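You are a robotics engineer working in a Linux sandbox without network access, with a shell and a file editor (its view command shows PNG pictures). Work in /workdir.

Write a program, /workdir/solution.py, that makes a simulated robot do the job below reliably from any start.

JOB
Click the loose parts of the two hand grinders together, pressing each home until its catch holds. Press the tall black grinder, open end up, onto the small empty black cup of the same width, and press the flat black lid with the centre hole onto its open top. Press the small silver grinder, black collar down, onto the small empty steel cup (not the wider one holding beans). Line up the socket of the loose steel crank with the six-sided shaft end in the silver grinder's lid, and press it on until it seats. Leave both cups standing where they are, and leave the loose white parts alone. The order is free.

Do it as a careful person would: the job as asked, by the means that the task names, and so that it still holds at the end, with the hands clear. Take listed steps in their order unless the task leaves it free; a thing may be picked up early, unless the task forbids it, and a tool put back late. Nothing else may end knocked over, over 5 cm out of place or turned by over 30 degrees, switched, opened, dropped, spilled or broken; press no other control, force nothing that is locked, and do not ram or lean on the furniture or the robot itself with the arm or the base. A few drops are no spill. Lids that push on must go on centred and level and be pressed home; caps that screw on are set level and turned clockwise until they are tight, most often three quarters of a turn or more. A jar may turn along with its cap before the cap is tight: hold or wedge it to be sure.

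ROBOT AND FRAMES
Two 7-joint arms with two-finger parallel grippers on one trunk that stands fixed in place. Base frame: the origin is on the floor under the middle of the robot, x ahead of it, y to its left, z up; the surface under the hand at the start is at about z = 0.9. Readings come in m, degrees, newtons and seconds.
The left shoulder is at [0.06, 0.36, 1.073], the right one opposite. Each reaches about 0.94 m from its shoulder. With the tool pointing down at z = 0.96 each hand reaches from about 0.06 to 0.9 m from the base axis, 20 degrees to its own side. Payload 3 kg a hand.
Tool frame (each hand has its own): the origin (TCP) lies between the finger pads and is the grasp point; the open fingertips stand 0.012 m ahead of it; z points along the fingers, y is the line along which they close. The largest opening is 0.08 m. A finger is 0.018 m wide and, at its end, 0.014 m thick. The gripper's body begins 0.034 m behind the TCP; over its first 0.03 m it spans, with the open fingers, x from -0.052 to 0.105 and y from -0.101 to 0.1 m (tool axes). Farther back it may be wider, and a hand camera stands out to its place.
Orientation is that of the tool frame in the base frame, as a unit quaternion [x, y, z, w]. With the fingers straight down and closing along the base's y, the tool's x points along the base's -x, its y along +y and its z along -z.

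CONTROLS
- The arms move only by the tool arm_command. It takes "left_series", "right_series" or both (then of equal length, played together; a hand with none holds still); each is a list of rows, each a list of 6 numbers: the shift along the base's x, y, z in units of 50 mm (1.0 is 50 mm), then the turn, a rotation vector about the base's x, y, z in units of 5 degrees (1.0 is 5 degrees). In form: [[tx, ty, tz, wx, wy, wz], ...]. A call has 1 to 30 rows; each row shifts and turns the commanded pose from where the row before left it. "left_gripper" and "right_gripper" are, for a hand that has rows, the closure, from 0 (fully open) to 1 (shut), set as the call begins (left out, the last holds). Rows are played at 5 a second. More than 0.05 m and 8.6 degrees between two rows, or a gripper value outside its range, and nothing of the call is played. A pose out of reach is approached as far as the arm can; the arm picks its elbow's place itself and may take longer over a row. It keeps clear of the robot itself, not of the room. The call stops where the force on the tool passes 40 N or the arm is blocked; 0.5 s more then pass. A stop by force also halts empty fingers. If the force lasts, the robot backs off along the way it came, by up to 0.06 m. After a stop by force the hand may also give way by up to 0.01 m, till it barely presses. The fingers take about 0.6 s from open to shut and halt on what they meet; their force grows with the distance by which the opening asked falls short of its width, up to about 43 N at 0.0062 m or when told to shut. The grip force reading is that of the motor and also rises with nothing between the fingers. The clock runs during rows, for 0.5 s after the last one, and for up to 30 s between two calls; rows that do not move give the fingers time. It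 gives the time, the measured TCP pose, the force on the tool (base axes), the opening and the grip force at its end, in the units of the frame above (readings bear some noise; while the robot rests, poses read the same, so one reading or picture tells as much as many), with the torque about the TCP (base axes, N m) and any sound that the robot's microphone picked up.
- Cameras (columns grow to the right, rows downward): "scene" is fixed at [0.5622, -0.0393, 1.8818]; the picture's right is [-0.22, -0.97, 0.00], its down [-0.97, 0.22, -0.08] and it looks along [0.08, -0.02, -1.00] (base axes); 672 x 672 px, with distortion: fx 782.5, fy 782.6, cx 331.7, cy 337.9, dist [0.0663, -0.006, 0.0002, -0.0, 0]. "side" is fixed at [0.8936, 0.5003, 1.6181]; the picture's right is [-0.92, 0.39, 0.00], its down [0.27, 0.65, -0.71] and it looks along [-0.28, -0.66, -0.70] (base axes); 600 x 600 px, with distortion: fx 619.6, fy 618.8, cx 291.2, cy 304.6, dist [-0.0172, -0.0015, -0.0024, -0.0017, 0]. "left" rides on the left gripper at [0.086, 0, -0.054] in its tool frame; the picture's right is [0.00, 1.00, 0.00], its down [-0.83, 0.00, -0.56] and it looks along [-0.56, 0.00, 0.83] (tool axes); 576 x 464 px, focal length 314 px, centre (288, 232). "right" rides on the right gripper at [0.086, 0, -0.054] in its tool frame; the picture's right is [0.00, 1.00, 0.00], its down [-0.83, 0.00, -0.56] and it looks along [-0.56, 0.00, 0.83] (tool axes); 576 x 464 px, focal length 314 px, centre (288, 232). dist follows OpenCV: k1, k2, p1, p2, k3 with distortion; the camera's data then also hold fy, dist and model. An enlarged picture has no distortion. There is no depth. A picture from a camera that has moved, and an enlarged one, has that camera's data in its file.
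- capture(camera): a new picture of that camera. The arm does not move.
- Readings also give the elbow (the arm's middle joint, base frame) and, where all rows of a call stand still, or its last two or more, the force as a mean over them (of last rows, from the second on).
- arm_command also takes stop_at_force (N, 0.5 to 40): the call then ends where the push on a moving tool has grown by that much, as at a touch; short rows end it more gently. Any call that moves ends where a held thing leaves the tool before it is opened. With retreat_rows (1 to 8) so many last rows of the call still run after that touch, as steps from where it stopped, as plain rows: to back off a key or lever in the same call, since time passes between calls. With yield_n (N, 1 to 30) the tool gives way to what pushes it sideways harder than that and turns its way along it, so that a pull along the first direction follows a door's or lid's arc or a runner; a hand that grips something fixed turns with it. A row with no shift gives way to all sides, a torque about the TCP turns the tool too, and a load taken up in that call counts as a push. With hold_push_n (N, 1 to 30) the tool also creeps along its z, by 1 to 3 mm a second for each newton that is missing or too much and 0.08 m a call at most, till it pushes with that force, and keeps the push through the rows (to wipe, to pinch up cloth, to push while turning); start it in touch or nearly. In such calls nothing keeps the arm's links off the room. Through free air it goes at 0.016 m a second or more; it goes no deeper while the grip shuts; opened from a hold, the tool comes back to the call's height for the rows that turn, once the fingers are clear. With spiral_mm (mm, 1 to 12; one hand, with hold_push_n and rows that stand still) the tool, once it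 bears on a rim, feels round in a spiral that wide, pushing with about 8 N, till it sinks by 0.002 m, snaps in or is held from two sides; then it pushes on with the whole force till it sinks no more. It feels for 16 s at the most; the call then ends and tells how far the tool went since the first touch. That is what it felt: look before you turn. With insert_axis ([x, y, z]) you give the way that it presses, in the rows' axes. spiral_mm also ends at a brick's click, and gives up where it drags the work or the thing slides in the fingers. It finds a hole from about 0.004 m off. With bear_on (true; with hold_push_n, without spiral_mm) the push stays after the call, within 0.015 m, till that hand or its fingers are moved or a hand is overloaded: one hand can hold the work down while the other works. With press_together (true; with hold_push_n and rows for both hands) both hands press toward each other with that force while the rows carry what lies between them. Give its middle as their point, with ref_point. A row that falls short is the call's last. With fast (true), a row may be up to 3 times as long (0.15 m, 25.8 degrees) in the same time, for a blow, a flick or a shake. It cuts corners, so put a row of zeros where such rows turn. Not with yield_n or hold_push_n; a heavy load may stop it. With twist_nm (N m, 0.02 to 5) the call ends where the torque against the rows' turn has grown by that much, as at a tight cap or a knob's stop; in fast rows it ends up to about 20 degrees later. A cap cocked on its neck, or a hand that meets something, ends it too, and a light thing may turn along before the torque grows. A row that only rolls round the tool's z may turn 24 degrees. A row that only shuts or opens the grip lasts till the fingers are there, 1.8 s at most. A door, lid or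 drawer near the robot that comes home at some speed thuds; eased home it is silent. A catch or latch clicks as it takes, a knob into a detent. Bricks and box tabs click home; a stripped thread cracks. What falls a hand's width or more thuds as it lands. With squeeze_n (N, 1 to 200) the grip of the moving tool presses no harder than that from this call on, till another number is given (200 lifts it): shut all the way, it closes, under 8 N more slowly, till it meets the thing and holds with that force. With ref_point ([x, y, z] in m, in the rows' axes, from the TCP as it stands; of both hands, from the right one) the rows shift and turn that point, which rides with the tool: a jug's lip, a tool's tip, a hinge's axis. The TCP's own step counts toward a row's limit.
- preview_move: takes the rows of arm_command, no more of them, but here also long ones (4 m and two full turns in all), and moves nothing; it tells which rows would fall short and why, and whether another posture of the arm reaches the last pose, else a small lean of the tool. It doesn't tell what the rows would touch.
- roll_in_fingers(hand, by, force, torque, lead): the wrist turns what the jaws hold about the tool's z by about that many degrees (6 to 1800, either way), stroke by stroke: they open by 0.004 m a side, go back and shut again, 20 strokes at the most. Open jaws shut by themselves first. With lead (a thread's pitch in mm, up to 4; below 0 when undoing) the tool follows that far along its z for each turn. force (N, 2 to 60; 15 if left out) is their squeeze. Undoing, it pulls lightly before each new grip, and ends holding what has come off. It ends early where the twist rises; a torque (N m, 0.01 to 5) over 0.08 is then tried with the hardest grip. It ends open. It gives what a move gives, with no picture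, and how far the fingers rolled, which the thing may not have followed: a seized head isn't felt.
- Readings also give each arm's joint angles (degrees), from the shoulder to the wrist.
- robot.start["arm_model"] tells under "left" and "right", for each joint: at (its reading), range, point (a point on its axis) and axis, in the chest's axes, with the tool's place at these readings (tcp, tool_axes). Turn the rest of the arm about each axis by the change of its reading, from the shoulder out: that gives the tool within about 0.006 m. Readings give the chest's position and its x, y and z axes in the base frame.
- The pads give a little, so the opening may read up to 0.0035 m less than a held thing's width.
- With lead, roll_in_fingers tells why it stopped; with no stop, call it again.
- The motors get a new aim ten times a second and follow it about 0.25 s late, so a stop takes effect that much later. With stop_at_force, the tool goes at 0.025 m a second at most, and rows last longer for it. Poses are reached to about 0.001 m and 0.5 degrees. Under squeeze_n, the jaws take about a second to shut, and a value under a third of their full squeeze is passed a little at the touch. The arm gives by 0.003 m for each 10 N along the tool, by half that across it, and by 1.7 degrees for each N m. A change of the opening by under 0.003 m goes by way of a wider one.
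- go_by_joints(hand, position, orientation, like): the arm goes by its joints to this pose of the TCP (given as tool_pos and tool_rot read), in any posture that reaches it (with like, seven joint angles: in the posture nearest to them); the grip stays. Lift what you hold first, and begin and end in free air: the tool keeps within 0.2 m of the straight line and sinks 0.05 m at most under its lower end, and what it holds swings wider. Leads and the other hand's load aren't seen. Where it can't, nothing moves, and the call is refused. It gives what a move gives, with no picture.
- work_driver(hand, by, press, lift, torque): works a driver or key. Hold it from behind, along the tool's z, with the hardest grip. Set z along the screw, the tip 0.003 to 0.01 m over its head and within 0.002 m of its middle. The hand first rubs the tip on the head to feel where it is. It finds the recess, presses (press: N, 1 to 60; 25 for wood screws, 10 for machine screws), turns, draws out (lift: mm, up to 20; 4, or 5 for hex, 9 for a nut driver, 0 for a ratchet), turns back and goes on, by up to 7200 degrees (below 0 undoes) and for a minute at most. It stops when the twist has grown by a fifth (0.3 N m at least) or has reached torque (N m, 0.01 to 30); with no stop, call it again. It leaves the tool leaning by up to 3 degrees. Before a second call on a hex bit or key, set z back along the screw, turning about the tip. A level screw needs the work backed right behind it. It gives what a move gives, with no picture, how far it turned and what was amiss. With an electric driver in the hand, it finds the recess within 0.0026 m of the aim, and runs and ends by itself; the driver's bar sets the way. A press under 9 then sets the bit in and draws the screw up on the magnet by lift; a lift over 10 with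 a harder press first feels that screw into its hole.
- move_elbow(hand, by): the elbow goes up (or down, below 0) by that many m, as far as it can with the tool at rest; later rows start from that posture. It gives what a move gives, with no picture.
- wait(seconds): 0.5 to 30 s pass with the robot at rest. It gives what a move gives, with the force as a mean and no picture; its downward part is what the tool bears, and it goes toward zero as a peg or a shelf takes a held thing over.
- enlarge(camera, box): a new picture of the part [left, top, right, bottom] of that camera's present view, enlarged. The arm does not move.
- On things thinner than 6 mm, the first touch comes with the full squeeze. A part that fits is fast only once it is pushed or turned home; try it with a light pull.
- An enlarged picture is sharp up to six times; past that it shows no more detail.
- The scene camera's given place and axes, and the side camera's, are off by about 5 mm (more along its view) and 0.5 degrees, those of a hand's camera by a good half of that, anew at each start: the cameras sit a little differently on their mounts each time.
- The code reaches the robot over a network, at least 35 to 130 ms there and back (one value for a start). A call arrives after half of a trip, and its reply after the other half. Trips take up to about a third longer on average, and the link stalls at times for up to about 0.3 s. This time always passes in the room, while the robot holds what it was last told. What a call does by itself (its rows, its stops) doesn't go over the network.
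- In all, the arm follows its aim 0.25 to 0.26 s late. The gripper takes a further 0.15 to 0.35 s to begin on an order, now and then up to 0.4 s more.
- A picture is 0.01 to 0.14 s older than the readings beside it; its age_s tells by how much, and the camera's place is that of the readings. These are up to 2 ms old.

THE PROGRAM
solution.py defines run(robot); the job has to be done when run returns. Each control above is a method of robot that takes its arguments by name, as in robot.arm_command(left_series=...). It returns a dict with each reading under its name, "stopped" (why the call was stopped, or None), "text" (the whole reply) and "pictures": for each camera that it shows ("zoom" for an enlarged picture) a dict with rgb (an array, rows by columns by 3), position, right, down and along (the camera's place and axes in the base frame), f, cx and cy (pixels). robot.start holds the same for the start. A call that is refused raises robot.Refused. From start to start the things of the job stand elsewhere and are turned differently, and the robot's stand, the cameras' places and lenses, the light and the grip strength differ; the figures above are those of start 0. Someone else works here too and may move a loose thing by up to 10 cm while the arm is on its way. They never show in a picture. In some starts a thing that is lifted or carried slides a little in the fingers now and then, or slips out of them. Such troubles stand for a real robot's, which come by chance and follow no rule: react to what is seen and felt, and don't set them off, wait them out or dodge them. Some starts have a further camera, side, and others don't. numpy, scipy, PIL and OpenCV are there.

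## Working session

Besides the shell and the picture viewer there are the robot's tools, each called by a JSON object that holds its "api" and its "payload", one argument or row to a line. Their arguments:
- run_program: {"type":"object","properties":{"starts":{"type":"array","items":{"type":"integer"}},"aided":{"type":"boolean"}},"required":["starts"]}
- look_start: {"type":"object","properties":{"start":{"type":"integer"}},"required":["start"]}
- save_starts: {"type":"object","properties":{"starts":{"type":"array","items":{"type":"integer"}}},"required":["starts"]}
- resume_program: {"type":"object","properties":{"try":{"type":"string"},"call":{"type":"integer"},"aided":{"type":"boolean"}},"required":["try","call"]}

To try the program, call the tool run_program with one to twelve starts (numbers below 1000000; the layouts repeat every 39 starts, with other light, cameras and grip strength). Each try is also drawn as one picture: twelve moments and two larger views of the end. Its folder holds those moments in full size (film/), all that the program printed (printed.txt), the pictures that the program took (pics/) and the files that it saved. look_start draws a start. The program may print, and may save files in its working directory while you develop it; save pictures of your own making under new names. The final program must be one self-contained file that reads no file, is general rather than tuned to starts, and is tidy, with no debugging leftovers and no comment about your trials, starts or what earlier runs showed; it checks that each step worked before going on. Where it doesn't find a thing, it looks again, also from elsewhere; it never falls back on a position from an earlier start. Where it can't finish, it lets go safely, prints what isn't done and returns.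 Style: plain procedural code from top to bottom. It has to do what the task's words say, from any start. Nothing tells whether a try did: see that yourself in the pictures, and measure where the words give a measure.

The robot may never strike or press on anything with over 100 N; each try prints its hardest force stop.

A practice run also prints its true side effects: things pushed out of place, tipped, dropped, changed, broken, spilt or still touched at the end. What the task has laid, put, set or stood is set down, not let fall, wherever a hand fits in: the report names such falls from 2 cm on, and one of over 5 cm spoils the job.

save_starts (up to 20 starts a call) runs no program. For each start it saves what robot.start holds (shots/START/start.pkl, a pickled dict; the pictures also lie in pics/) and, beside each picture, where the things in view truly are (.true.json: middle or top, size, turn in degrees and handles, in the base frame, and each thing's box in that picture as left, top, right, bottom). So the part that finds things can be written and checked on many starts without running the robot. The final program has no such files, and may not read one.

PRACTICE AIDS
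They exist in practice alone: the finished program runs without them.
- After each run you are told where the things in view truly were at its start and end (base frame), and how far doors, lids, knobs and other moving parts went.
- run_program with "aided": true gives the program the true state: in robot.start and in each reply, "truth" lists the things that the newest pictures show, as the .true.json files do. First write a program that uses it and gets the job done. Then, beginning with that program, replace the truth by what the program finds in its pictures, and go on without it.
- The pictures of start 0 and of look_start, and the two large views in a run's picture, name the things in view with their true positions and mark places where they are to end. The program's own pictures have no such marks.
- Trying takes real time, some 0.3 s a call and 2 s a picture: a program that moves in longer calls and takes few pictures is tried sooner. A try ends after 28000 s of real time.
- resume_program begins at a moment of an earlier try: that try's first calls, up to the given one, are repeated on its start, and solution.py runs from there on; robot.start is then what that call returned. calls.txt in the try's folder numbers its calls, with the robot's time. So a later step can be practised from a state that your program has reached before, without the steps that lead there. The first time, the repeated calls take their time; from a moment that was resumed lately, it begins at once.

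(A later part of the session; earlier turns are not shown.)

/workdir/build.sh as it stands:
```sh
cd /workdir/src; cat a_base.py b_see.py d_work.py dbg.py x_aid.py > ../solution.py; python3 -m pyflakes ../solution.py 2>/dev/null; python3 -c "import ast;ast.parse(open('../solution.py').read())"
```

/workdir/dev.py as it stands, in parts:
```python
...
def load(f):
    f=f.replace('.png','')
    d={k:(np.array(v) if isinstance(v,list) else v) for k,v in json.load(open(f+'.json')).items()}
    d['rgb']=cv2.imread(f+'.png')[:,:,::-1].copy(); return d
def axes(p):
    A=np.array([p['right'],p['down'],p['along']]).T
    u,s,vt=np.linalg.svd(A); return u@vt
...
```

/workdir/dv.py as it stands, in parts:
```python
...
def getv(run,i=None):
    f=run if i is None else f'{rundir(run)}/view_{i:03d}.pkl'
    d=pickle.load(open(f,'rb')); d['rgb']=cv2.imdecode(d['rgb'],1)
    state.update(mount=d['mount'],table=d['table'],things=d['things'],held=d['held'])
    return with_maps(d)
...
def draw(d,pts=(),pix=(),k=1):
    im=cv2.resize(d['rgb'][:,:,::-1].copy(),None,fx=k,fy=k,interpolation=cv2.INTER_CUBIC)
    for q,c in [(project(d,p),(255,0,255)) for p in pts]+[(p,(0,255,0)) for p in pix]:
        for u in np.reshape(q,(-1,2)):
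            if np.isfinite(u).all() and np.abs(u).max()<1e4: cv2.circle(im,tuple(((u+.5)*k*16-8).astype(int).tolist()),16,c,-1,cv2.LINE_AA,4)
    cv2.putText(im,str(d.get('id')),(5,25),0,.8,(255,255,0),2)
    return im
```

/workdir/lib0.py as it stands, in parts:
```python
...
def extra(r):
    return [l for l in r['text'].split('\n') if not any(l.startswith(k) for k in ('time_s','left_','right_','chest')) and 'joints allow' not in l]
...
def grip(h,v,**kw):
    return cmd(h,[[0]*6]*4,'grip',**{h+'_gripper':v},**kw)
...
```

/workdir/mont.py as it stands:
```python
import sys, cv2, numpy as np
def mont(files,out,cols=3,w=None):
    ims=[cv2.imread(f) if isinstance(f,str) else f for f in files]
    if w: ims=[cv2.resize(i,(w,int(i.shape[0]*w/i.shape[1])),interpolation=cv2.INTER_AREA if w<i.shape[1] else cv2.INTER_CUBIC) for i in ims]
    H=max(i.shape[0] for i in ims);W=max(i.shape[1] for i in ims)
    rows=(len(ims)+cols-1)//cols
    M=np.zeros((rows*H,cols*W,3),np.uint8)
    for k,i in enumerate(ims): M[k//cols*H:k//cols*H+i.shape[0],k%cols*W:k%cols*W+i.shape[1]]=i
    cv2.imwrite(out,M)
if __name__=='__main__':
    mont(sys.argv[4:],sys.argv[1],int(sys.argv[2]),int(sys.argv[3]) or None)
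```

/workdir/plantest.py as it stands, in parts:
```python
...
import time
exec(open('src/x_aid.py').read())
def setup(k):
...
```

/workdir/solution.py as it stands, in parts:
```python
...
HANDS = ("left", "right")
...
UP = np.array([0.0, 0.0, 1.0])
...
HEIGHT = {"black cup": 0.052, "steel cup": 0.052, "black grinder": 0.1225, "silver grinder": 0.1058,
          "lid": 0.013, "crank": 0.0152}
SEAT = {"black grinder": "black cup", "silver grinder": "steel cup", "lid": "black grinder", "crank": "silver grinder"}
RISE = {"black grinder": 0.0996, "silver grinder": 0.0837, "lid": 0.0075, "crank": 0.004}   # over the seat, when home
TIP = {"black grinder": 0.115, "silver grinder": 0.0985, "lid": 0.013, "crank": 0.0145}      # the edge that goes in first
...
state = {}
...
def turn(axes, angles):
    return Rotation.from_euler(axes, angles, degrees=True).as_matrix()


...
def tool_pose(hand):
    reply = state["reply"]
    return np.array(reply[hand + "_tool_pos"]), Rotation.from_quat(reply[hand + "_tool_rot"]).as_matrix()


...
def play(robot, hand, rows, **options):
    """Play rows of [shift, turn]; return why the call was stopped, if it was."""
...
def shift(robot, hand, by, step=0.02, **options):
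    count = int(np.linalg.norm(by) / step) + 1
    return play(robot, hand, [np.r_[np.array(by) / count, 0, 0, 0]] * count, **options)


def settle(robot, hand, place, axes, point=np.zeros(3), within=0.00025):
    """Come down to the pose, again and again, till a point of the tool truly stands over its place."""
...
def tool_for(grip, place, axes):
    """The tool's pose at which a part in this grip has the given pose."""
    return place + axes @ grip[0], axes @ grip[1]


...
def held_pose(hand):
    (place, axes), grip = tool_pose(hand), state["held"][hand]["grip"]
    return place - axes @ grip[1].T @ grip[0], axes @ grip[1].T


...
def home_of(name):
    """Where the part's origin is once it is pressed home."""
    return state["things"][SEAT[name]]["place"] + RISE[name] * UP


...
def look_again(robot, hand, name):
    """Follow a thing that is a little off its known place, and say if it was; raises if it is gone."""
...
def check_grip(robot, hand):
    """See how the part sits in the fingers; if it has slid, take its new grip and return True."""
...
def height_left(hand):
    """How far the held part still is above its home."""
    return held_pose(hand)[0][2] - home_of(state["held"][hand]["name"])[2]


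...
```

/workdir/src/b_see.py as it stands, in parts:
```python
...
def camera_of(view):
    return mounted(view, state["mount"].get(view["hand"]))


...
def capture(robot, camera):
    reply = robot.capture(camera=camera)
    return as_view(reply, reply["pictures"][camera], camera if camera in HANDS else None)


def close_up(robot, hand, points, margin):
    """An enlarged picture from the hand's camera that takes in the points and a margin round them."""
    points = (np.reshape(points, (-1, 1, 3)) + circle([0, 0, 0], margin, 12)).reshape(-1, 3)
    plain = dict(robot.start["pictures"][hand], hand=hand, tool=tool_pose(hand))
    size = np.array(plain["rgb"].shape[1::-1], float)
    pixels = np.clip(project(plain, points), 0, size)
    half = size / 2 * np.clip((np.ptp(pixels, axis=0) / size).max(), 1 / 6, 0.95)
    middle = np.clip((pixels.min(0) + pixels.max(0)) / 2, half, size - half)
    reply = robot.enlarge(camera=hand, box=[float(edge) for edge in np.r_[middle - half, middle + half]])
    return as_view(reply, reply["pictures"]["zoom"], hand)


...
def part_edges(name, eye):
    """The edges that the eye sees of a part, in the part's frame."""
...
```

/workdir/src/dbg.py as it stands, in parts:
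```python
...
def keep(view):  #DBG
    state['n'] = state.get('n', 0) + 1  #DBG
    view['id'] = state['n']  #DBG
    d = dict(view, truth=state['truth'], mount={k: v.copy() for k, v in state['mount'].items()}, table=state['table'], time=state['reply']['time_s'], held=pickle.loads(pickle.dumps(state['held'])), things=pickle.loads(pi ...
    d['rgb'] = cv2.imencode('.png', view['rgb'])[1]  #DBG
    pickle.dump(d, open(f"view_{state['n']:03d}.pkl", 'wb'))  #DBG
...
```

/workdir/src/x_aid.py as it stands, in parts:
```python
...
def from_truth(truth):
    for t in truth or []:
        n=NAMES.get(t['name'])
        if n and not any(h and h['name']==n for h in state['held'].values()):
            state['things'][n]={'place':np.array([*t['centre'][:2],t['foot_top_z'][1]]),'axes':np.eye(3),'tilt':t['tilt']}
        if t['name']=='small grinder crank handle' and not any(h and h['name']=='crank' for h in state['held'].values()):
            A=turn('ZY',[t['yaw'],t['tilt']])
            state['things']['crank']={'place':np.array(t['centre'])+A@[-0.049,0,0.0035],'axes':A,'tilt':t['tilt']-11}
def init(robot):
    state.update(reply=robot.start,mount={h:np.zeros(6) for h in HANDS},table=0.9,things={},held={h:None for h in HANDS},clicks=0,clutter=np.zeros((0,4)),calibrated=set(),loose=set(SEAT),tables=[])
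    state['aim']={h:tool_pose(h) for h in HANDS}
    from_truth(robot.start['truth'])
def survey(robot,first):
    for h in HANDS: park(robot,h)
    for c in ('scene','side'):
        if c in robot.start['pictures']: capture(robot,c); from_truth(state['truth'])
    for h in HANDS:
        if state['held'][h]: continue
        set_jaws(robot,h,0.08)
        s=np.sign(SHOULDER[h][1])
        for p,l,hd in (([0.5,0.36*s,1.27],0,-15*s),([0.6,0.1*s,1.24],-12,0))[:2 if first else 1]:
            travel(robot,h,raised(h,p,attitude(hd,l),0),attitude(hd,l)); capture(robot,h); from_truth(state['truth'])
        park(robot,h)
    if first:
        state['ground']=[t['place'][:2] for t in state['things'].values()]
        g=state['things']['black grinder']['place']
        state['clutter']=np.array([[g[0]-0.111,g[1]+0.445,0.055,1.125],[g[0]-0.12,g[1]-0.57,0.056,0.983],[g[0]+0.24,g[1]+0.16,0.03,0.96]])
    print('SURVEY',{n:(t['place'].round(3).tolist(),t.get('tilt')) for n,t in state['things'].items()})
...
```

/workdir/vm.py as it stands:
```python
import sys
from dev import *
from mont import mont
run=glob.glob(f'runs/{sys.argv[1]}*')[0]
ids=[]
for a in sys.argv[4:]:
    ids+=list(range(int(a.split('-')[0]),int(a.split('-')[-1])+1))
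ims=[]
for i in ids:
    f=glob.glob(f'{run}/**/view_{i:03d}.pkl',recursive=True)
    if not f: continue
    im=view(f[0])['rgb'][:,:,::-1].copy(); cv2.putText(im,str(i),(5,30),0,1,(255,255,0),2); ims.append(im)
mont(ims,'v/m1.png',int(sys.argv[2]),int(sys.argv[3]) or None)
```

```bash
cd /workdir; cat > lg.sh <<'EOF'
# the non-motion lines of a run's print-out
grep -v '^[0-9.]* [lr] ' runs/$1*/printed.txt | grep -v '^$' | grep -v '^   rim\|^SURVEY' | sed 's/array//; s/  */ /g; s/ grinder//; s/\[ /[/g' | cut -c1-${2:-150}
EOF
for k in 1 2; do echo "== $k"; sh lg.sh 010_start$k/../010_start$k; done 2>&1 | head -5; sed -i 's#runs/$1\*/#runs/$1/#' lg.sh;  for k in 1 2; do echo "== $k"; sh lg.sh 010_start$k; done
```

```text
== 1
runs/010_start1/../010_start1/printed.txt:SURVEY {'black cup': ([0.67, 0.304, 0.952], 0), 'black': ([0.81, 0.01, 1.022], 0), 'steel cup': ([0.698, -0.
runs/010_start1/../010_start1/printed.txt:PLAN black left 30 13 34 None
runs/010_start1/../010_start1/printed.txt: rim 7 [769.49 277.51 23.11] 0.7 1.0
runs/010_start1/../010_start1/printed.txt: rim 8 [769.02 279.66 23.55] 0.57 0.99
== 1
PLAN black left 30 13 34 None
 cal left lid [769.84 280.23 912.25 23.16 -2.5 1.32 2.57 3.72 -2.29 3.75] 0.376
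 top black cup [669.84 304.2 952.02 23.62] 0.051
 top black [809.93 10.12 1022.45 23.66] 0.172
 again black 18 [-0.41 0.64 0. ] 0.0 0.79
 grip black 19 tip [0.4 0.11 -0.54] turn [-0. -0.3 0.1] 0.47 [('TRUE', ([-0.5, -0.8, -50. ]), 90.0, 0)]
 grip black 20 tip [0.61 0.18 -0.87] turn [0. -0.3 0. ] 0.4 [('TRUE', ([-0.2, 0. , -50.4]), 126.0, 0)]
 again black cup 21 [-0.72 0.31 0. ] 0.0 0.43
FEEL black [0. 0. 0.] [0.2 -1.2 1.8]
PRESS 12 [669.9 303.5 1035.2] 1
LEFT black 0.6 True
 TRUE black 22 [0.669, 0.303, 1.002] 126.0 0
PLAN lid left -20 17 21 None
 top black [669.48 302.89 1051.79 23.72] 0.098
 top lid [769.98 280.13 911.95 23.36] 0.164
 again lid 27 [-0.22 0.44 0. ] 0.0 0.79
 grip lid 28 tip [0.19 0.13 -0.95] turn [-0.1 -1.5 0.2] 0.68 [('TRUE', ([-0.2, -0.4, -7.1]), 90.0, 0)]
 grip lid 29 tip [-1.54 0.22 -1.17] turn [0.1 1.8 0. ] 0.55 [('TRUE', ([-1.4, -0.1, -7.8]), 103.0, 3)]
 again black 30 [-0.49 0.66 0. ] 0.0 0.39
FEEL lid [0. 0. 0.] [0.1 -1.5 3.9]
FEEL lid [0.7 0. 0. ] [2. -0. 7.5]
FEEL lid [0.4 0.6 0. ] [-0.9 1.1 7.1]
FEEL lid [-0.3 0.6 0. ] [-0.5 0.2 6.8]
FEEL lid [-0.7 0. 0. ] [-0.5 0.6 6.8]
FEEL lid [-0.4 -0.6 0. ] [-0.2 -1.2 6.8]
FEEL lid [0.4 -0.6 0. ] [1.3 -0.5 3.7]
FEEL lid [1.4 0. 0. ] [1.5 0.4 7.1]
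FEEL lid [1.1 0.9 0. ] [0.1 0.3 6.4]
FEEL lid [0.2 1.4 0. ] [1. 1.6 7.1]
FEEL lid [-0.7 1.2 0. ] [-1.2 0. 7.2]
FEEL lid [-1.3 0.5 0. ] [-1.4 0.8 6.6]
FEEL lid [-1.3 -0.5 0. ] [-0.8 -0.1 6.6]
FEEL lid [-0.7 -1.2 0. ] [-0.6 -0.5 7. ]
FEEL lid [0.2 -1.4 0. ] [0.7 -1.8 3.7]
FEEL lid [1.1 -0.9 0. ] [0.8 -0.9 7. ]
ERR the left hand did not reach its place (stopped in row 4 (left hand): the force on the tool passed its limit at 40 N (the readings are from after t
ERR the lid slipped out of the fingers
FALLEN
END {'silver', 'lid', 'crank'} 1 
== 2
PLAN black left 35 20 81 None
 cal left lid [719.88 329.84 912.48 23.12 -1.88 2.68 3.74 -2.56 -5.12 6.64] 0.643
 top black cup [894.05 157.18 952. 23.58] 0.239
 top black [759.69 60.14 1023.05 23.55] 0.243
 again black 18 [-2.26 0.16 0. ] 0.0 0.53
ERR the black has moved
PLAN black left 35 20 81 None
 top black cup [893.85 157.24 952.2 23.53] 0.048
 top black [759.82 59.97 1023.14 23.49] 0.158
 again black 27 [-3.14 0.54 0. ] 0.0 0.55
ERR the black has moved
PLAN black left 35 20 81 None
 top black cup [893.89 157.32 952.1 23.65] 0.452
 top black [759.86 60.1 1023.08 23.5 ] 0.131
 again black 36 [-3.02 0.31 0. ] 0.0 0.56
ERR the black has moved
PLAN black left 35 20 81 None
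 top black cup [894.12 157.2 951.86 23.61] 0.078
 top black [759.82 59.97 1022.71 23.56] 0.142
 again black 45 [-1.43 0.28 0. ] 0.0 0.6
 grip black 46 tip [2.37 0.68 -2.78] turn [0.4 -1.3 0.2] 0.46 [('TRUE', ([-0.1, 0.6, -49.9]), 90.0, 0)]
SLID
 grip black 47 tip [-0.29 0.15 0.13] turn [0.1 0.4 0.1] 0.41 [('TRUE', ([-0.9, 0.5, -47.7]), 102.0, 1)]
 again black cup 48 [-0.61 -0.26 0. ] 0.0 0.43
FEEL black [0. 0. 0.] [0.7 0.7 13.5]
FEEL black [0.7 0. 0. ] [0.6 0.3 13.4]
FEEL black [0.4 0.6 0. ] [0.6 0.8 13.5]
FEEL black [-0.3 0.6 0. ] [-0.6 0.6 13.7]
FEEL black [-0.7 0. 0. ] [-0.4 -0.1 13.6]
FEEL black [-0.4 -0.6 0. ] [-0.5 -0.4 13.5]
FEEL black [0.4 -0.6 0. ] [0.1 -0.9 13.7]
FEEL black [1.4 0. 0. ] [0.2 0. 13.5]
FEEL black [1.1 0.9 0. ] [1. 1.3 13.7]
FEEL black [0.2 1.4 0. ] [-0.8 1.1 13.7]
FEEL black [-0.7 1.2 0. ] [-0.9 1.7 13.9]
FEEL black [-1.3 0.5 0. ] [-1.8 0.5 13.5]
FEEL black [-1.3 -0.5 0. ] [-1. 0.3 13.8]
FEEL black [-0.7 -1.2 0. ] [-2. -1. 13.4]
FEEL black [0.2 -1.4 0. ] [0.8 -1.8 13.9]
FEEL black [1.1 -0.9 0. ] [1.8 -1.2 13.8]
 grip black 49 tip [0.06 -0.12 1.46] turn [-0.1 0.6 -0.2] 0.44 [('TRUE', ([-0.8, 0.2, -47.2]), 90.0, 1)]
ERR the black did not find its way in
FALLEN
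END {'black', 'lid', 'silver grinder', 'crank'} 0 
```

```bash
cd /workdir; for k in 11 14; do echo "== $k"; sh lg.sh 010_start$k 130 | grep -v "^ top"; done; grep -n -B12 -A3 "ERR the left hand did not" runs/010_start1/printed.txt | cut -c1-200; grep -o "stopped in row.*" runs/010_start1/printed.txt | sed -n 2p
```

```text
== 11
PLAN crank right 0 2 116 [0.6842 -0.1587 0.9152]
 cal right steel cup [614.93 -283.96 951.49 23.4 -2.08 -0.34 2.8 7.62 4.02 -2.52] 0.377
 crank [610.26 -228.45 914.79] [90.3 11. 0. ] 0.76
 crank [610.24 -228.37 915.45] [90.2 11. 0. ] 0.75
 again crank 16 [-1.06 -9.77 0. ] 0.8 0.43
ERR the crank has moved
PLAN crank right 0 2 116 [0.6842 -0.1587 0.9152]
 crank [609.83 -228.33 914.79] [90.3 11. 0. ] 0.77
 crank [609.89 -228.31 914.81] [90.3 11. 0. ] 0.74
 again crank 23 [0.18 0.4 0. ] 0.2 0.72
 grip crank 24 tip [-3.01 0.08 1.71] turn [-0. 4.7 -0.2] 0.51 [('TRUE', ([48.7, -0.8, -3.1]), 90.0, 11)]
SLID
 grip crank 25 tip [2.1 -0.07 3.8 ] turn [-0.1 7.4 0. ] 0.44 [('TRUE', ([50.2, -0.5, -1.6]), 84.0, 7)]
SLID
 grip crank 26 tip [-0.55 0.05 -4.45] turn [-0. -7.6 -0.1] 0.57 [('TRUE', ([46.5, 0.1, 0.6]), 84.0, 1)]
SLID
 grip crank 27 tip [0.32 0.1 -0.15] turn [-0.1 -0.1 -0.1] 0.6 [('TRUE', ([49.6, -0.2, -1.3]), 84.0, 7)]
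PLAN black left 35 15 45 None
 cal left lid [720.03 229.88 913. 23.05 3.7 3. -0.65 -3.83 -0.7 -2.22] 0.374
 again black 39 [0.5 0.15 0. ] 0.0 0.7
 grip black 40 tip [3.35 0.05 -2.48] turn [-0. -1.7 0.1] 0.47 [('TRUE', ([-0.1, -0.1, -50. ]), 90.0, 0)]
SLID
 grip black 41 tip [-0.41 0.06 0.03] turn [-0. 0.6 0. ] 0.4 [('TRUE', ([-1.6, -0.5, -47.4]), 102.0, 2)]
 again black cup 42 [0.37 -0.1 0. ] 0.0 0.56
FEEL black [0. 0. 0.] [-0.2 -0.3 14.3]
FEEL black [0.7 0. 0. ] [1.2 -0.1 14.1]
FEEL black [0.4 0.6 0. ] [0.2 0.4 14.1]
FEEL black [-0.3 0.6 0. ] [0.3 0.8 14.3]
FEEL black [-0.7 0. 0. ] [-1. -0. 14.]
FEEL black [-0.4 -0.6 0. ] [-0.1 -0.8 14.4]
FEEL black [0.4 -0.6 0. ] [0.8 -1.1 14.1]
FEEL black [1.4 0. 0. ] [1.1 0.2 14.1]
FEEL black [1.1 0.9 0. ] [1.4 0.8 14.5]
FEEL black [0.2 1.4 0. ] [-0.4 1.3 14.3]
FEEL black [-0.7 1.2 0. ] [-1.1 1.9 14.5]
FEEL black [-1.3 0.5 0. ] [-1.3 0.6 14.2]
FEEL black [-1.3 -0.5 0. ] [-1.1 -0.7 14.4]
FEEL black [-0.7 -1.2 0. ] [-0.7 -0.6 14.3]
FEEL black [0.2 -1.4 0. ] [-0. -2. 14.4]
FEEL black [1.1 -0.9 0. ] [1.1 0.2 14.5]
ERR the left hand did not reach its place (stopped in row 4 (left hand): the force on the tool passed its limit at 48 N (the readi
 grip black 46 tip [-7.31 -0.42 7.5 ] turn [-0.2 6.5 0. ] 0.44 [('TRUE', ([-1., -0., -41.]), 85.0, 8)]
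SLID
 grip black 47 tip [0.53 -0.14 -0.5 ] turn [-0.2 0. -0. ] 0.43 [('TRUE', ([-1.4, 0.2, -48.4]), 85.0, 1)]
 again black cup 48 [0.36 -0.73 0. ] 0.0 0.52
FEEL black [0. 0. 0.] [-0.1 -0.1 15. ]
FEEL black [0.7 0. 0. ] [0.9 0.4 14.9]
FEEL black [0.4 0.6 0. ] [1.1 0.7 14.8]
FEEL black [-0.3 0.6 0. ] [0. 0.9 14.5]
FEEL black [-0.7 0. 0. ] [-1.4 0.3 14.7]
FEEL black [-0.4 -0.6 0. ] [-0.4 -0.6 14.8]
FEEL black [0.4 -0.6 0. ] [0.1 0. 14.6]
FEEL black [1.4 0. 0. ] [1.9 0.1 15.1]
FEEL black [1.1 0.9 0. ] [0.8 2.2 15. ]
FEEL black [0.2 1.4 0. ] [0.6 1.4 14.8]
FEEL black [-0.7 1.2 0. ] [-0. 1.5 15. ]
FEEL black [-1.3 0.5 0. ] [-0.9 0.1 14.9]
FEEL black [-1.3 -0.5 0. ] [-0.4 -0.9 14.8]
FEEL black [-0.7 -1.2 0. ] [-0.3 -1.6 15. ]
FEEL black [0.2 -1.4 0. ] [-0.2 -1.8 14.9]
FEEL black [1.1 -0.9 0. ] [1.4 -0.7 14.7]
ERR the left hand did not reach its place (out of reach)
FALLEN
END {'lid', 'crank', 'silver', 'black grinder'} 0 
== 14
PLAN black right 0 1 56 None
 cal right silver [690.01 -300.12 1006.17 23.18 5.13 -1.28 -5.28 1.9 -0.84 5.35] 0.519
 again black 18 [-0.48 -0.11 0. ] 0.0 0.77
 grip black 19 tip [1.02 -0.21 -1.34] turn [-0.2 0. -0. ] 0.76 [('TRUE', ([-0.5, -0.4, -49.7]), 90.0, 0)]
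 grip black 20 tip [0.8 -0.22 -1.74] turn [-0.1 0.4 0.1] 0.74 [('TRUE', ([-0.6, 0.1, -50. ]), 102.0, 1)]
 again black cup 21 [0.04 -0.19 0. ] 0.0 0.41
FEEL black [0. 0. 0.] [-0.2 -0.3 15.9]
FEEL black [0.7 0. 0. ] [1. 0.3 16.1]
FEEL black [0.4 0.6 0. ] [0.2 0.5 1.5]
PRESS 12 [584.9 -49.8 1034.1] 1
LEFT black 0.3 True
 TRUE black 22 [0.585, -0.051, 1.002] 102.0 0
PLAN lid left 0 0 55 None
 cal left black [584.81 -51.36 1051.69 23.64 1.14 -0.57 1.09 0.41 -3.96 -1.76] 0.236
 again lid 34 [-0.17 0.07 0. ] 0.0 0.79
 grip lid 35 tip [0.47 -0.04 -0.64] turn [-0.1 0.2 0. ] 0.66 [('TRUE', ([0. , 0.1, -6.1]), 90.0, 0)]
 grip lid 36 tip [0.86 -0.01 -0.83] turn [0. -0.2 -0. ] 0.69 [('TRUE', ([0.3, 0.4, -6.5]), 66.0, 0)]
 again black 37 [0.29 -0.31 0. ] 0.0 0.59
FEEL lid [0. 0. 0.] [0.1 -0.9 5.6]
FEEL lid [0.7 0. 0. ] [1.4 -0.3 5.5]
FEEL lid [0.4 0.6 0. ] [0.6 -0.4 5.5]
FEEL lid [-0.3 0.6 0. ] [-0.5 0.4 1.6]
PRESS 8 [584.9 -50.7 1068.3] 0
LEFT lid 1.6 False
 TRUE lid 38 [0.585, -0.051, 1.055] 66.0 0
PRESS 12 [584.8 -50.5 1072.7] 1
HOME lid [0. 0.7 1.4] True
 TRUE lid 39 [0.585, -0.051, 1.054] 66.0 0
PLAN silver right 35 24 55 None
 again silver 44 [-0.2 0.24 0. ] 0.0 0.36
 grip silver 45 tip [0.35 0.62 -0.22] turn [0.4 0.7 -0.1] 0.51 [('TRUE', ([0.1, 0.3, -45.1]), 90.0, 0)]
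 grip silver 46 tip [0.59 0.44 -0.05] turn [0.1 0.1 0.2] 0.52 [('TRUE', ([0.2, 0.5, -44.8]), 102.0, 0)]
 again steel cup 47 [-0.41 -0.4 0. ] 0.0 0.49
FEEL silver [0. 0. 0.] [0.9 0.9 15.7]
FEEL silver [0.7 0. 0. ] [1.1 0. 15.8]
FEEL silver [0.4 0.6 0. ] [0.1 1. 15.6]
FEEL silver [-0.3 0.6 0. ] [0.3 1. 15.7]
FEEL silver [-0.7 0. 0. ] [-1.5 0.4 15.7]
FEEL silver [-0.4 -0.6 0. ] [-0.6 0.1 -0.1]
PRESS 12 [914.3 -172.8 1016.8] 1
LEFT silver -0.2 True
 TRUE silver 48 [0.915, -0.173, 0.99] 102.0 0
PLAN crank right 35 32 32 None
 shaft -18.4 0.66 [102.0]
 crank [560.3 -228.38 914.79] [90.1 11. 0. ] 0.76
 crank [559.82 -228.32 915.05] [90. 11. -0.] 0.66
 again crank 53 [-0.21 -0.71 0. ] 0.0 0.66
 grip crank 54 tip [-0.18 0.14 -0.44] turn [-0.1 -16.7 0.5] 0.33 [('TRUE', ([48.7, 0.6, -3.6]), 90.0, 11)]
SLID
 grip crank 55 tip [3.72 -0.04 1.91] turn [-0.1 -3.5 0.1] 0.33 [('TRUE', ([51.5, -0.1, -10. ]), 12.0, 19)]
SLID
 grip crank 56 tip [2.62 -0.14 1.8 ] turn [-0.2 -4. -0.2] 0.34 [('TRUE', ([49.1, -0.5, -11.2]), 12.0, 19)]
SLID
 grip crank 57 tip [4.83 -0.22 -0.69] turn [0.2 -6.4 -0.1] 0.35 [('TRUE', ([47.2, -0.5, -12.5]), 12.0, 18)]
SLID
ERR the crank cannot be brought to its seat in this grip
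PLAN crank right 40 90 90 None
 shaft -18.0 0.67 [102.0]
ERR the right hand did not reach its place (stopped in row 3 (right hand): the arm was blocked (forearm on something outside); the
PLAN crank right 40 90 90 None
 shaft -17.4 0.64 [102.0]
ERR the right hand did not reach its place (stopped in row 3 (right hand): the arm was blocked (forearm on something outside); the
PLAN crank right 40 90 90 None
 shaft -16.2 0.73 [102.0]
ERR the right hand did not reach its place (stopped in row 3 (right hand): the arm was blocked (forearm on something outside); the
PLAN crank right 40 89 89 None
 shaft -19.7 0.61 [102.0]
ERR the right hand did not reach its place (stopped in row 3 (right hand): the arm was blocked (forearm on something outside); the
PLAN crank right 40 89 89 None
 shaft -19.1 0.67 [102.0]
ERR the right hand did not reach its place (stopped in row 3 (right hand): the arm was blocked (forearm on something outside); the
END {'crank'} 3 
215-274.7 l 0.6679 0.3035 1.0688 [-48.2   0.3  20.2] F -0.7 0.0 1.6 T -0.03 0.01 0.02 g 0.0458 e [0. 0. 0.] {'stop_at_force': 4} stopped in row 7 (left hand): the force on the tool changed by as much 
216-FEEL lid [ 0.2 -1.4  0. ] [ 0.7 -1.8  3.7]
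217-275.9 l 0.6679 0.3053 1.073 [-47.6  -0.3  20.1] F 0.3 0.1 0.2 T 0.01 0.0 -0.01 g 0.0458 e [-0.4  0.8 -0.1]   
218-277.0 l 0.6671 0.3049 1.0739 [-47.8  -0.3  20.1] F -0.3 0.1 0.2 T -0.02 -0.03 0.01 g 0.0458 e [-1.5  0.9  0.7]   
219-278.2 l 0.6693 0.3035 1.0726 [-47.6  -0.1  20. ] F 0.1 0.2 3.0 T -0.03 -0.02 0.0 g 0.0458 e [-0.1 -0.3 -0.2]   
220-279.3 l 0.6674 0.3047 1.0733 [-47.6  -0.3  20.1] F 0.5 1.2 -1.0 T -0.02 0.01 -0.02 g 0.0458 e [-1.4  0.3  0.2]   
221-280.5 l 0.6681 0.3043 1.0728 [-47.6  -0.3  20.1] F 0.0 0.0 -0.4 T 0.03 -0.01 -0.01 g 0.0458 e [-1.3  0.  -0.2]   
222-281.7 l 0.6687 0.3045 1.0733 [-47.8  -0.3  20.1] F 1.0 0.3 0.0 T -0.01 0.01 0.0 g 0.0458 e [-0.9  0.1  0.1]   
223-283.2 l 0.6681 0.3045 1.0721 [-47.6  -0.2  20.1] F -0.4 -0.3 0.8 T 0.0 -0.01 -0.01 g 0.0458 e [0. 0. 0.] {'stop_at_force': 4} stopped in row 5 (left hand): the force on the tool changed by as much
224-FEEL lid [ 1.1 -0.9  0. ] [ 0.8 -0.9  7. ]
225-285.9 l 0.729 0.1751 0.9495 [-71.8   1.5  19.8] F 3.0 2.2 27.3 T 0.09 -0.32 0.06 g 0.0459 e [ 2.8  0.5 15.5]   
226-287.2 l 0.7301 0.1746 0.9398 [-72.2   0.4  20. ] F 0.0 -0.3 0.3 T 0.01 0.0 -0.01 g 0.0459 e [0. 0. 0.]  stopped in row 4 (left hand): the force on the tool passed its limit at 40 N (the readings a
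227:ERR the left hand did not reach its place (stopped in row 4 (left hand): the force on the tool passed its limit at 40 N (the readings are from after the stop); the commanded pose is now the measur
228-289.3 l 0.6213 0.234 1.0802 [-49.8   1.   19.9] F -1.6 1.0 1.5 T -0.11 -0.1 -0.03 g 0.0001 e [0. 0. 0.]  stopped in row 8 (left hand): the held thing left the tool; the commanded pose is now the m
229-ERR the lid slipped out of the fingers
230-292.4 l 0.3799 0.3579 1.2452 [-0.5  0.3  0. ] F 0.4 0.5 0.3 T 0.01 -0.04 -0.05 g 0.0001 e [-0.1 -2.1 -4.8]   ['stops so far: 1, the hardest at 40 N']
stopped in row 6 (left hand): the force on the tool changed by as much as was asked; the commanded pose now lies on the row's line, as far along as the tool got ['heard: snap']
```

```bash
cd /workdir; cat > hv.py <<'EOF'
from dv import *
def hp(d):
    (place,axes),grip=d['tool'],d['held'][d['hand']]['grip']
    return place-axes@grip[1].T@grip[0],axes@grip[1].T
if __name__=='__main__':
  ims=[]
  for a in sys.argv[1:]:
    r,i=a.split(':'); d=getv(r+'/',int(i)); P,A=hp(d); name=d['held'][d['hand']]['name']
    eye=(camera_of(d)[0]-P)@A
    ims.append(draw(d,[P+part_edges(name,eye)[:,0]@A.T],k=1))
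  mont(ims,'v/m1.png',3,600)
EOF
python3 hv.py 010_start2:46 010_start11:40 010_start1:29 010_start11:24 010_start14:54 010_start14:45
```

```text
Traceback (most recent call last):
  File "/workdir/hv.py", line 8, in <module>
    r,i=a.split(':'); d=getv(r+'/',int(i)); P,A=hp(d); name=d['held'][d['hand']]['name']
                        ~~~~^^^^^^^^^^^^^^
  File "/workdir/dv.py", line 10, in getv
    d=pickle.load(open(f,'rb')); d['rgb']=cv2.imdecode(d['rgb'],1)
                  ~~~~^^^^^^^^
NotADirectoryError: [Errno 20] Not a directory: '/workdir/runs/010_start2/view_027.pkl/view_046.pkl'
```

View /workdir/v/m1.png

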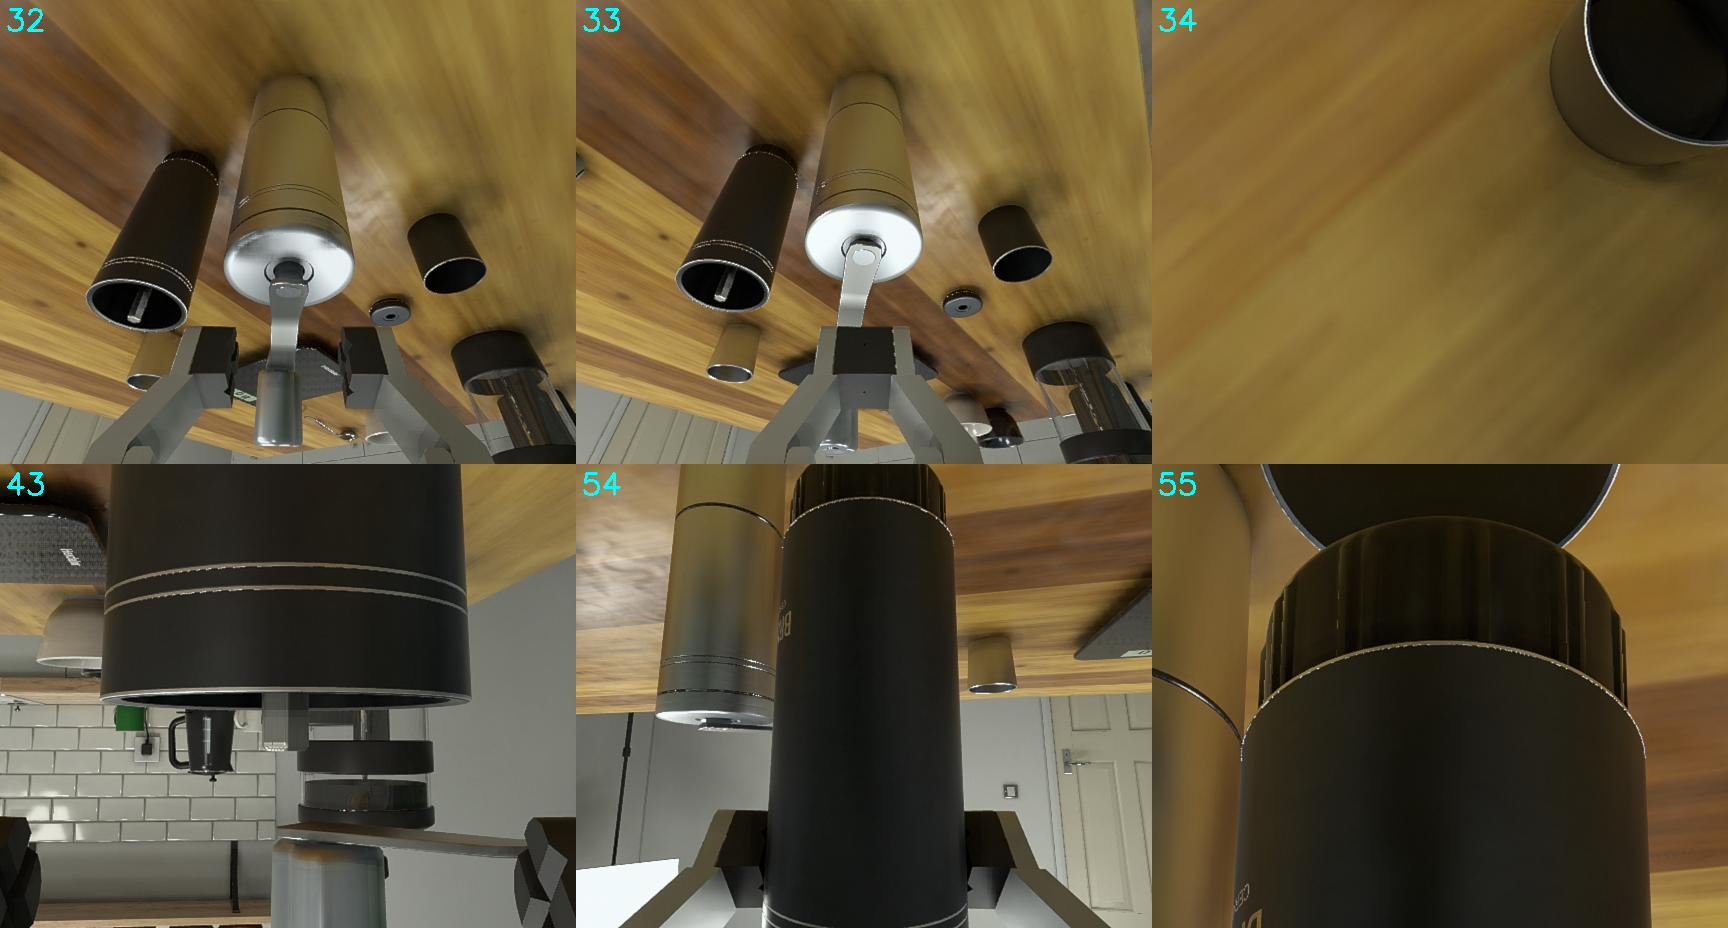

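```bash
cd /workdir; sed -i "s#^def rundir(run): .*#def rundir(run): return f'/workdir/runs/{run}' if os.path.isdir(f'/workdir/runs/{run}') else glob.glob(f'/workdir/runs/{run}*')[0]#" dv.py; sed -i "s#getv(r+'/',#getv(r,#" hv.py; sed -i "s#^run=glob.*#run=(glob.glob(f'runs/{sys.argv[1]}')+glob.glob(f'runs/{sys.argv[1]}*'))[0]#" vm.py; rm v/m1.png; python3 hv.py 010_start2:46 010_start11:40 010_start1:29 010_start11:24 010_start14:54 010_start14:45
```

```text
(no output)
```

View /workdir/v/m1.png

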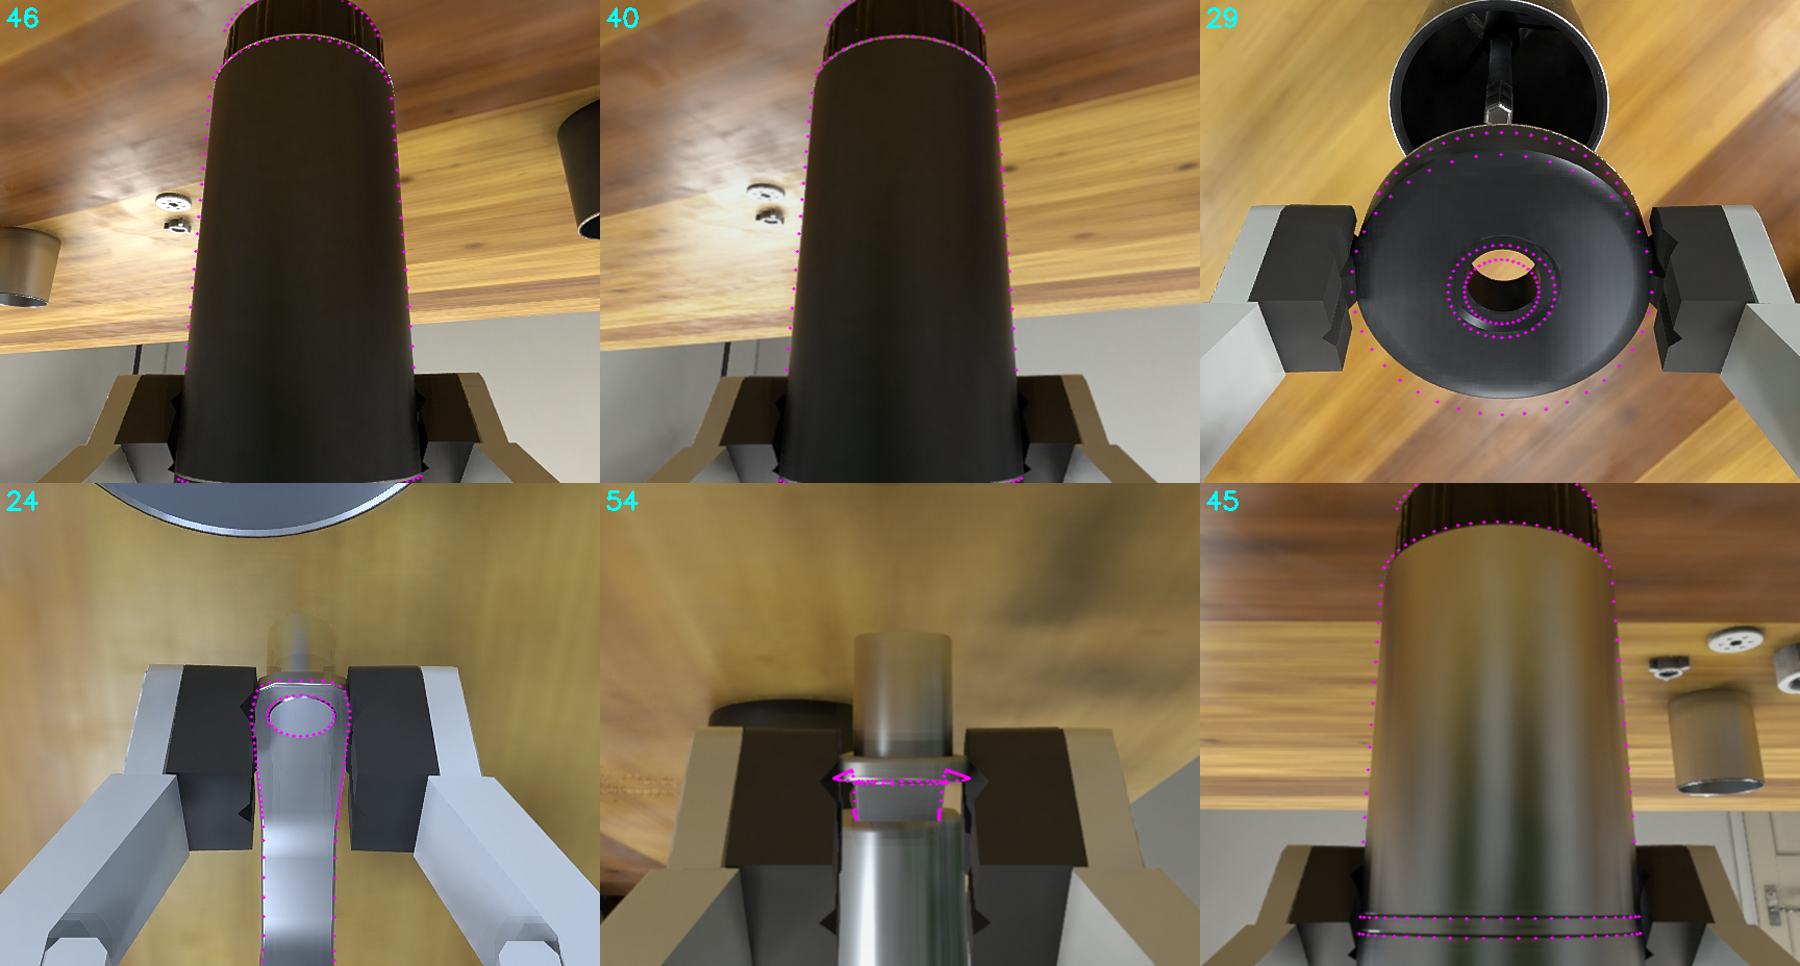

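```bash
cd /workdir; cat > res.py <<'EOF'
# python3 res.py RUN VIEW [extra.py]: prints the call to resume at, and builds a solution that restores the state of that view
import sys,pickle,re,subprocess
run,vid=sys.argv[1],int(sys.argv[2])
f=f'/workdir/runs/{run}/view_{vid:03d}.pkl'; d=pickle.load(open(f,'rb'))
calls=[l.split() for l in open(f'/workdir/runs/{run}/calls.txt') if l[0].isdigit()]
c=[x for x in calls if x[3]=='arm_command' and float(x[1])<=d['time']+0.051][-1]
print('resume',run,'call',c)
subprocess.run('sh build.sh',shell=True)
s=open('solution.py').read()+f'''
def init(robot):
    d=pickle.load(open({f!r},'rb'))
    state.update(reply=robot.start,mount=d['mount'],table=d['table'],things=d['things'],held=d['held'],clicks=0,calibrated={{h for h in HANDS if d['mount'][h].any()}},tables=[d['table']],n=100,clutter=np.zeros((0,4)),loose=set(SEAT))
    state['ground']=[t['place'][:2] for t in d['things'].values()]
    state['loose']={{n for n in SEAT if n not in d['things'] or d['things'][n]['place'][2]<0.905+HEIGHT[n]}}
    state.update(d.get('rest',{{}}))
    state['aim']={{h:tool_pose(h) for h in HANDS}}
    state['lens']={{h:robot.capture(camera=h)['pictures'][h] for h in HANDS}}
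    state['resumed']=True
'''
if len(sys.argv)>3: s+=open(sys.argv[3]).read()
open('solution.py','w').write(s)
EOF
python3 - <<'EOF'
s=open('src/b_see.py').read()
s=s.replace('dict(robot.start["pictures"][hand], hand','dict(state["lens"][hand], hand')
open('src/b_see.py','w').write(s)
s=open('src/x_aid.py').read()
s=s.replace("    from_truth(robot.start['truth'])","    state['lens']=robot.start['pictures']\n    from_truth(robot.start['truth'])")
s=s.replace("if c in robot.start['pictures']","if c in state['lens']")
open('src/x_aid.py','w').write(s)
s=open('src/dbg.py').read()
s=s.replace("    d['rgb'] = cv2","    d['rest'] = {k: state[k] for k in ('loose', 'clutter', 'ground', 'tables', 'calibrated') if k in state}  #DBG\n    d['rgb'] = cv2")
open('src/dbg.py','w').write(s)
EOF
cat > src/x_t2.py <<'EOF'
def run(robot):
    init(robot)
    hand='left' if state['held']['left'] else 'right'
    held=state['held'][hand]; name,grip=held['name'],held['grip']
    axes=held_pose(hand)[1]; axes=turn('z',np.degrees(np.arctan2(axes[1,0],axes[0,0])))
    way=TIP[name]-RISE[name]
    def rel(): return ((held_pose(hand)[0]-TIP[name]*held_pose(hand)[1][:,2]+TIP[name]*UP-home_of(name))*1000).round(1)
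    for off in ([2,0,0],[0,2,0],[-1.5,-1.5,0],[0,-3,0],[-2,2,0]):
        settle(robot,hand,*tool_for(grip,home_of(name)+np.array(off)/1000+(way+0.003)*UP,axes),within=0.0005)
        shift(robot,hand,-(way+0.009)*UP,step=0.0012,stop_at_force=3)
        a=rel(); t=state['reply']['time_s']
        play(robot,hand,[np.zeros(6)]*5,hold_push_n=6,spiral_mm=4,insert_axis=[0,0,-1])
        txt=[l for l in state['reply']['text'].split('\n') if not l.startswith(('time_s','left_','right_','chest'))]
        print('SPIRAL',off,a,'->',rel(),round(state['reply']['time_s']-t,1),state['clicks'],str(txt)[:330])
        if state['clicks']: break
        shift(robot,hand,(way+0.03-height_left(hand))*UP,step=0.01)
        g=held['grip']; check_grip(robot,hand); held['grip']=g
        p=state['things'][SEAT[name]]['place']; look_again(robot,hand,SEAT[name])
    print(' '*3000)
EOF
python3 res.py 010_start14 37 src/x_t2.py
```

```text
resume 010_start14 call ['118', '192.5', 's', 'arm_command']
```

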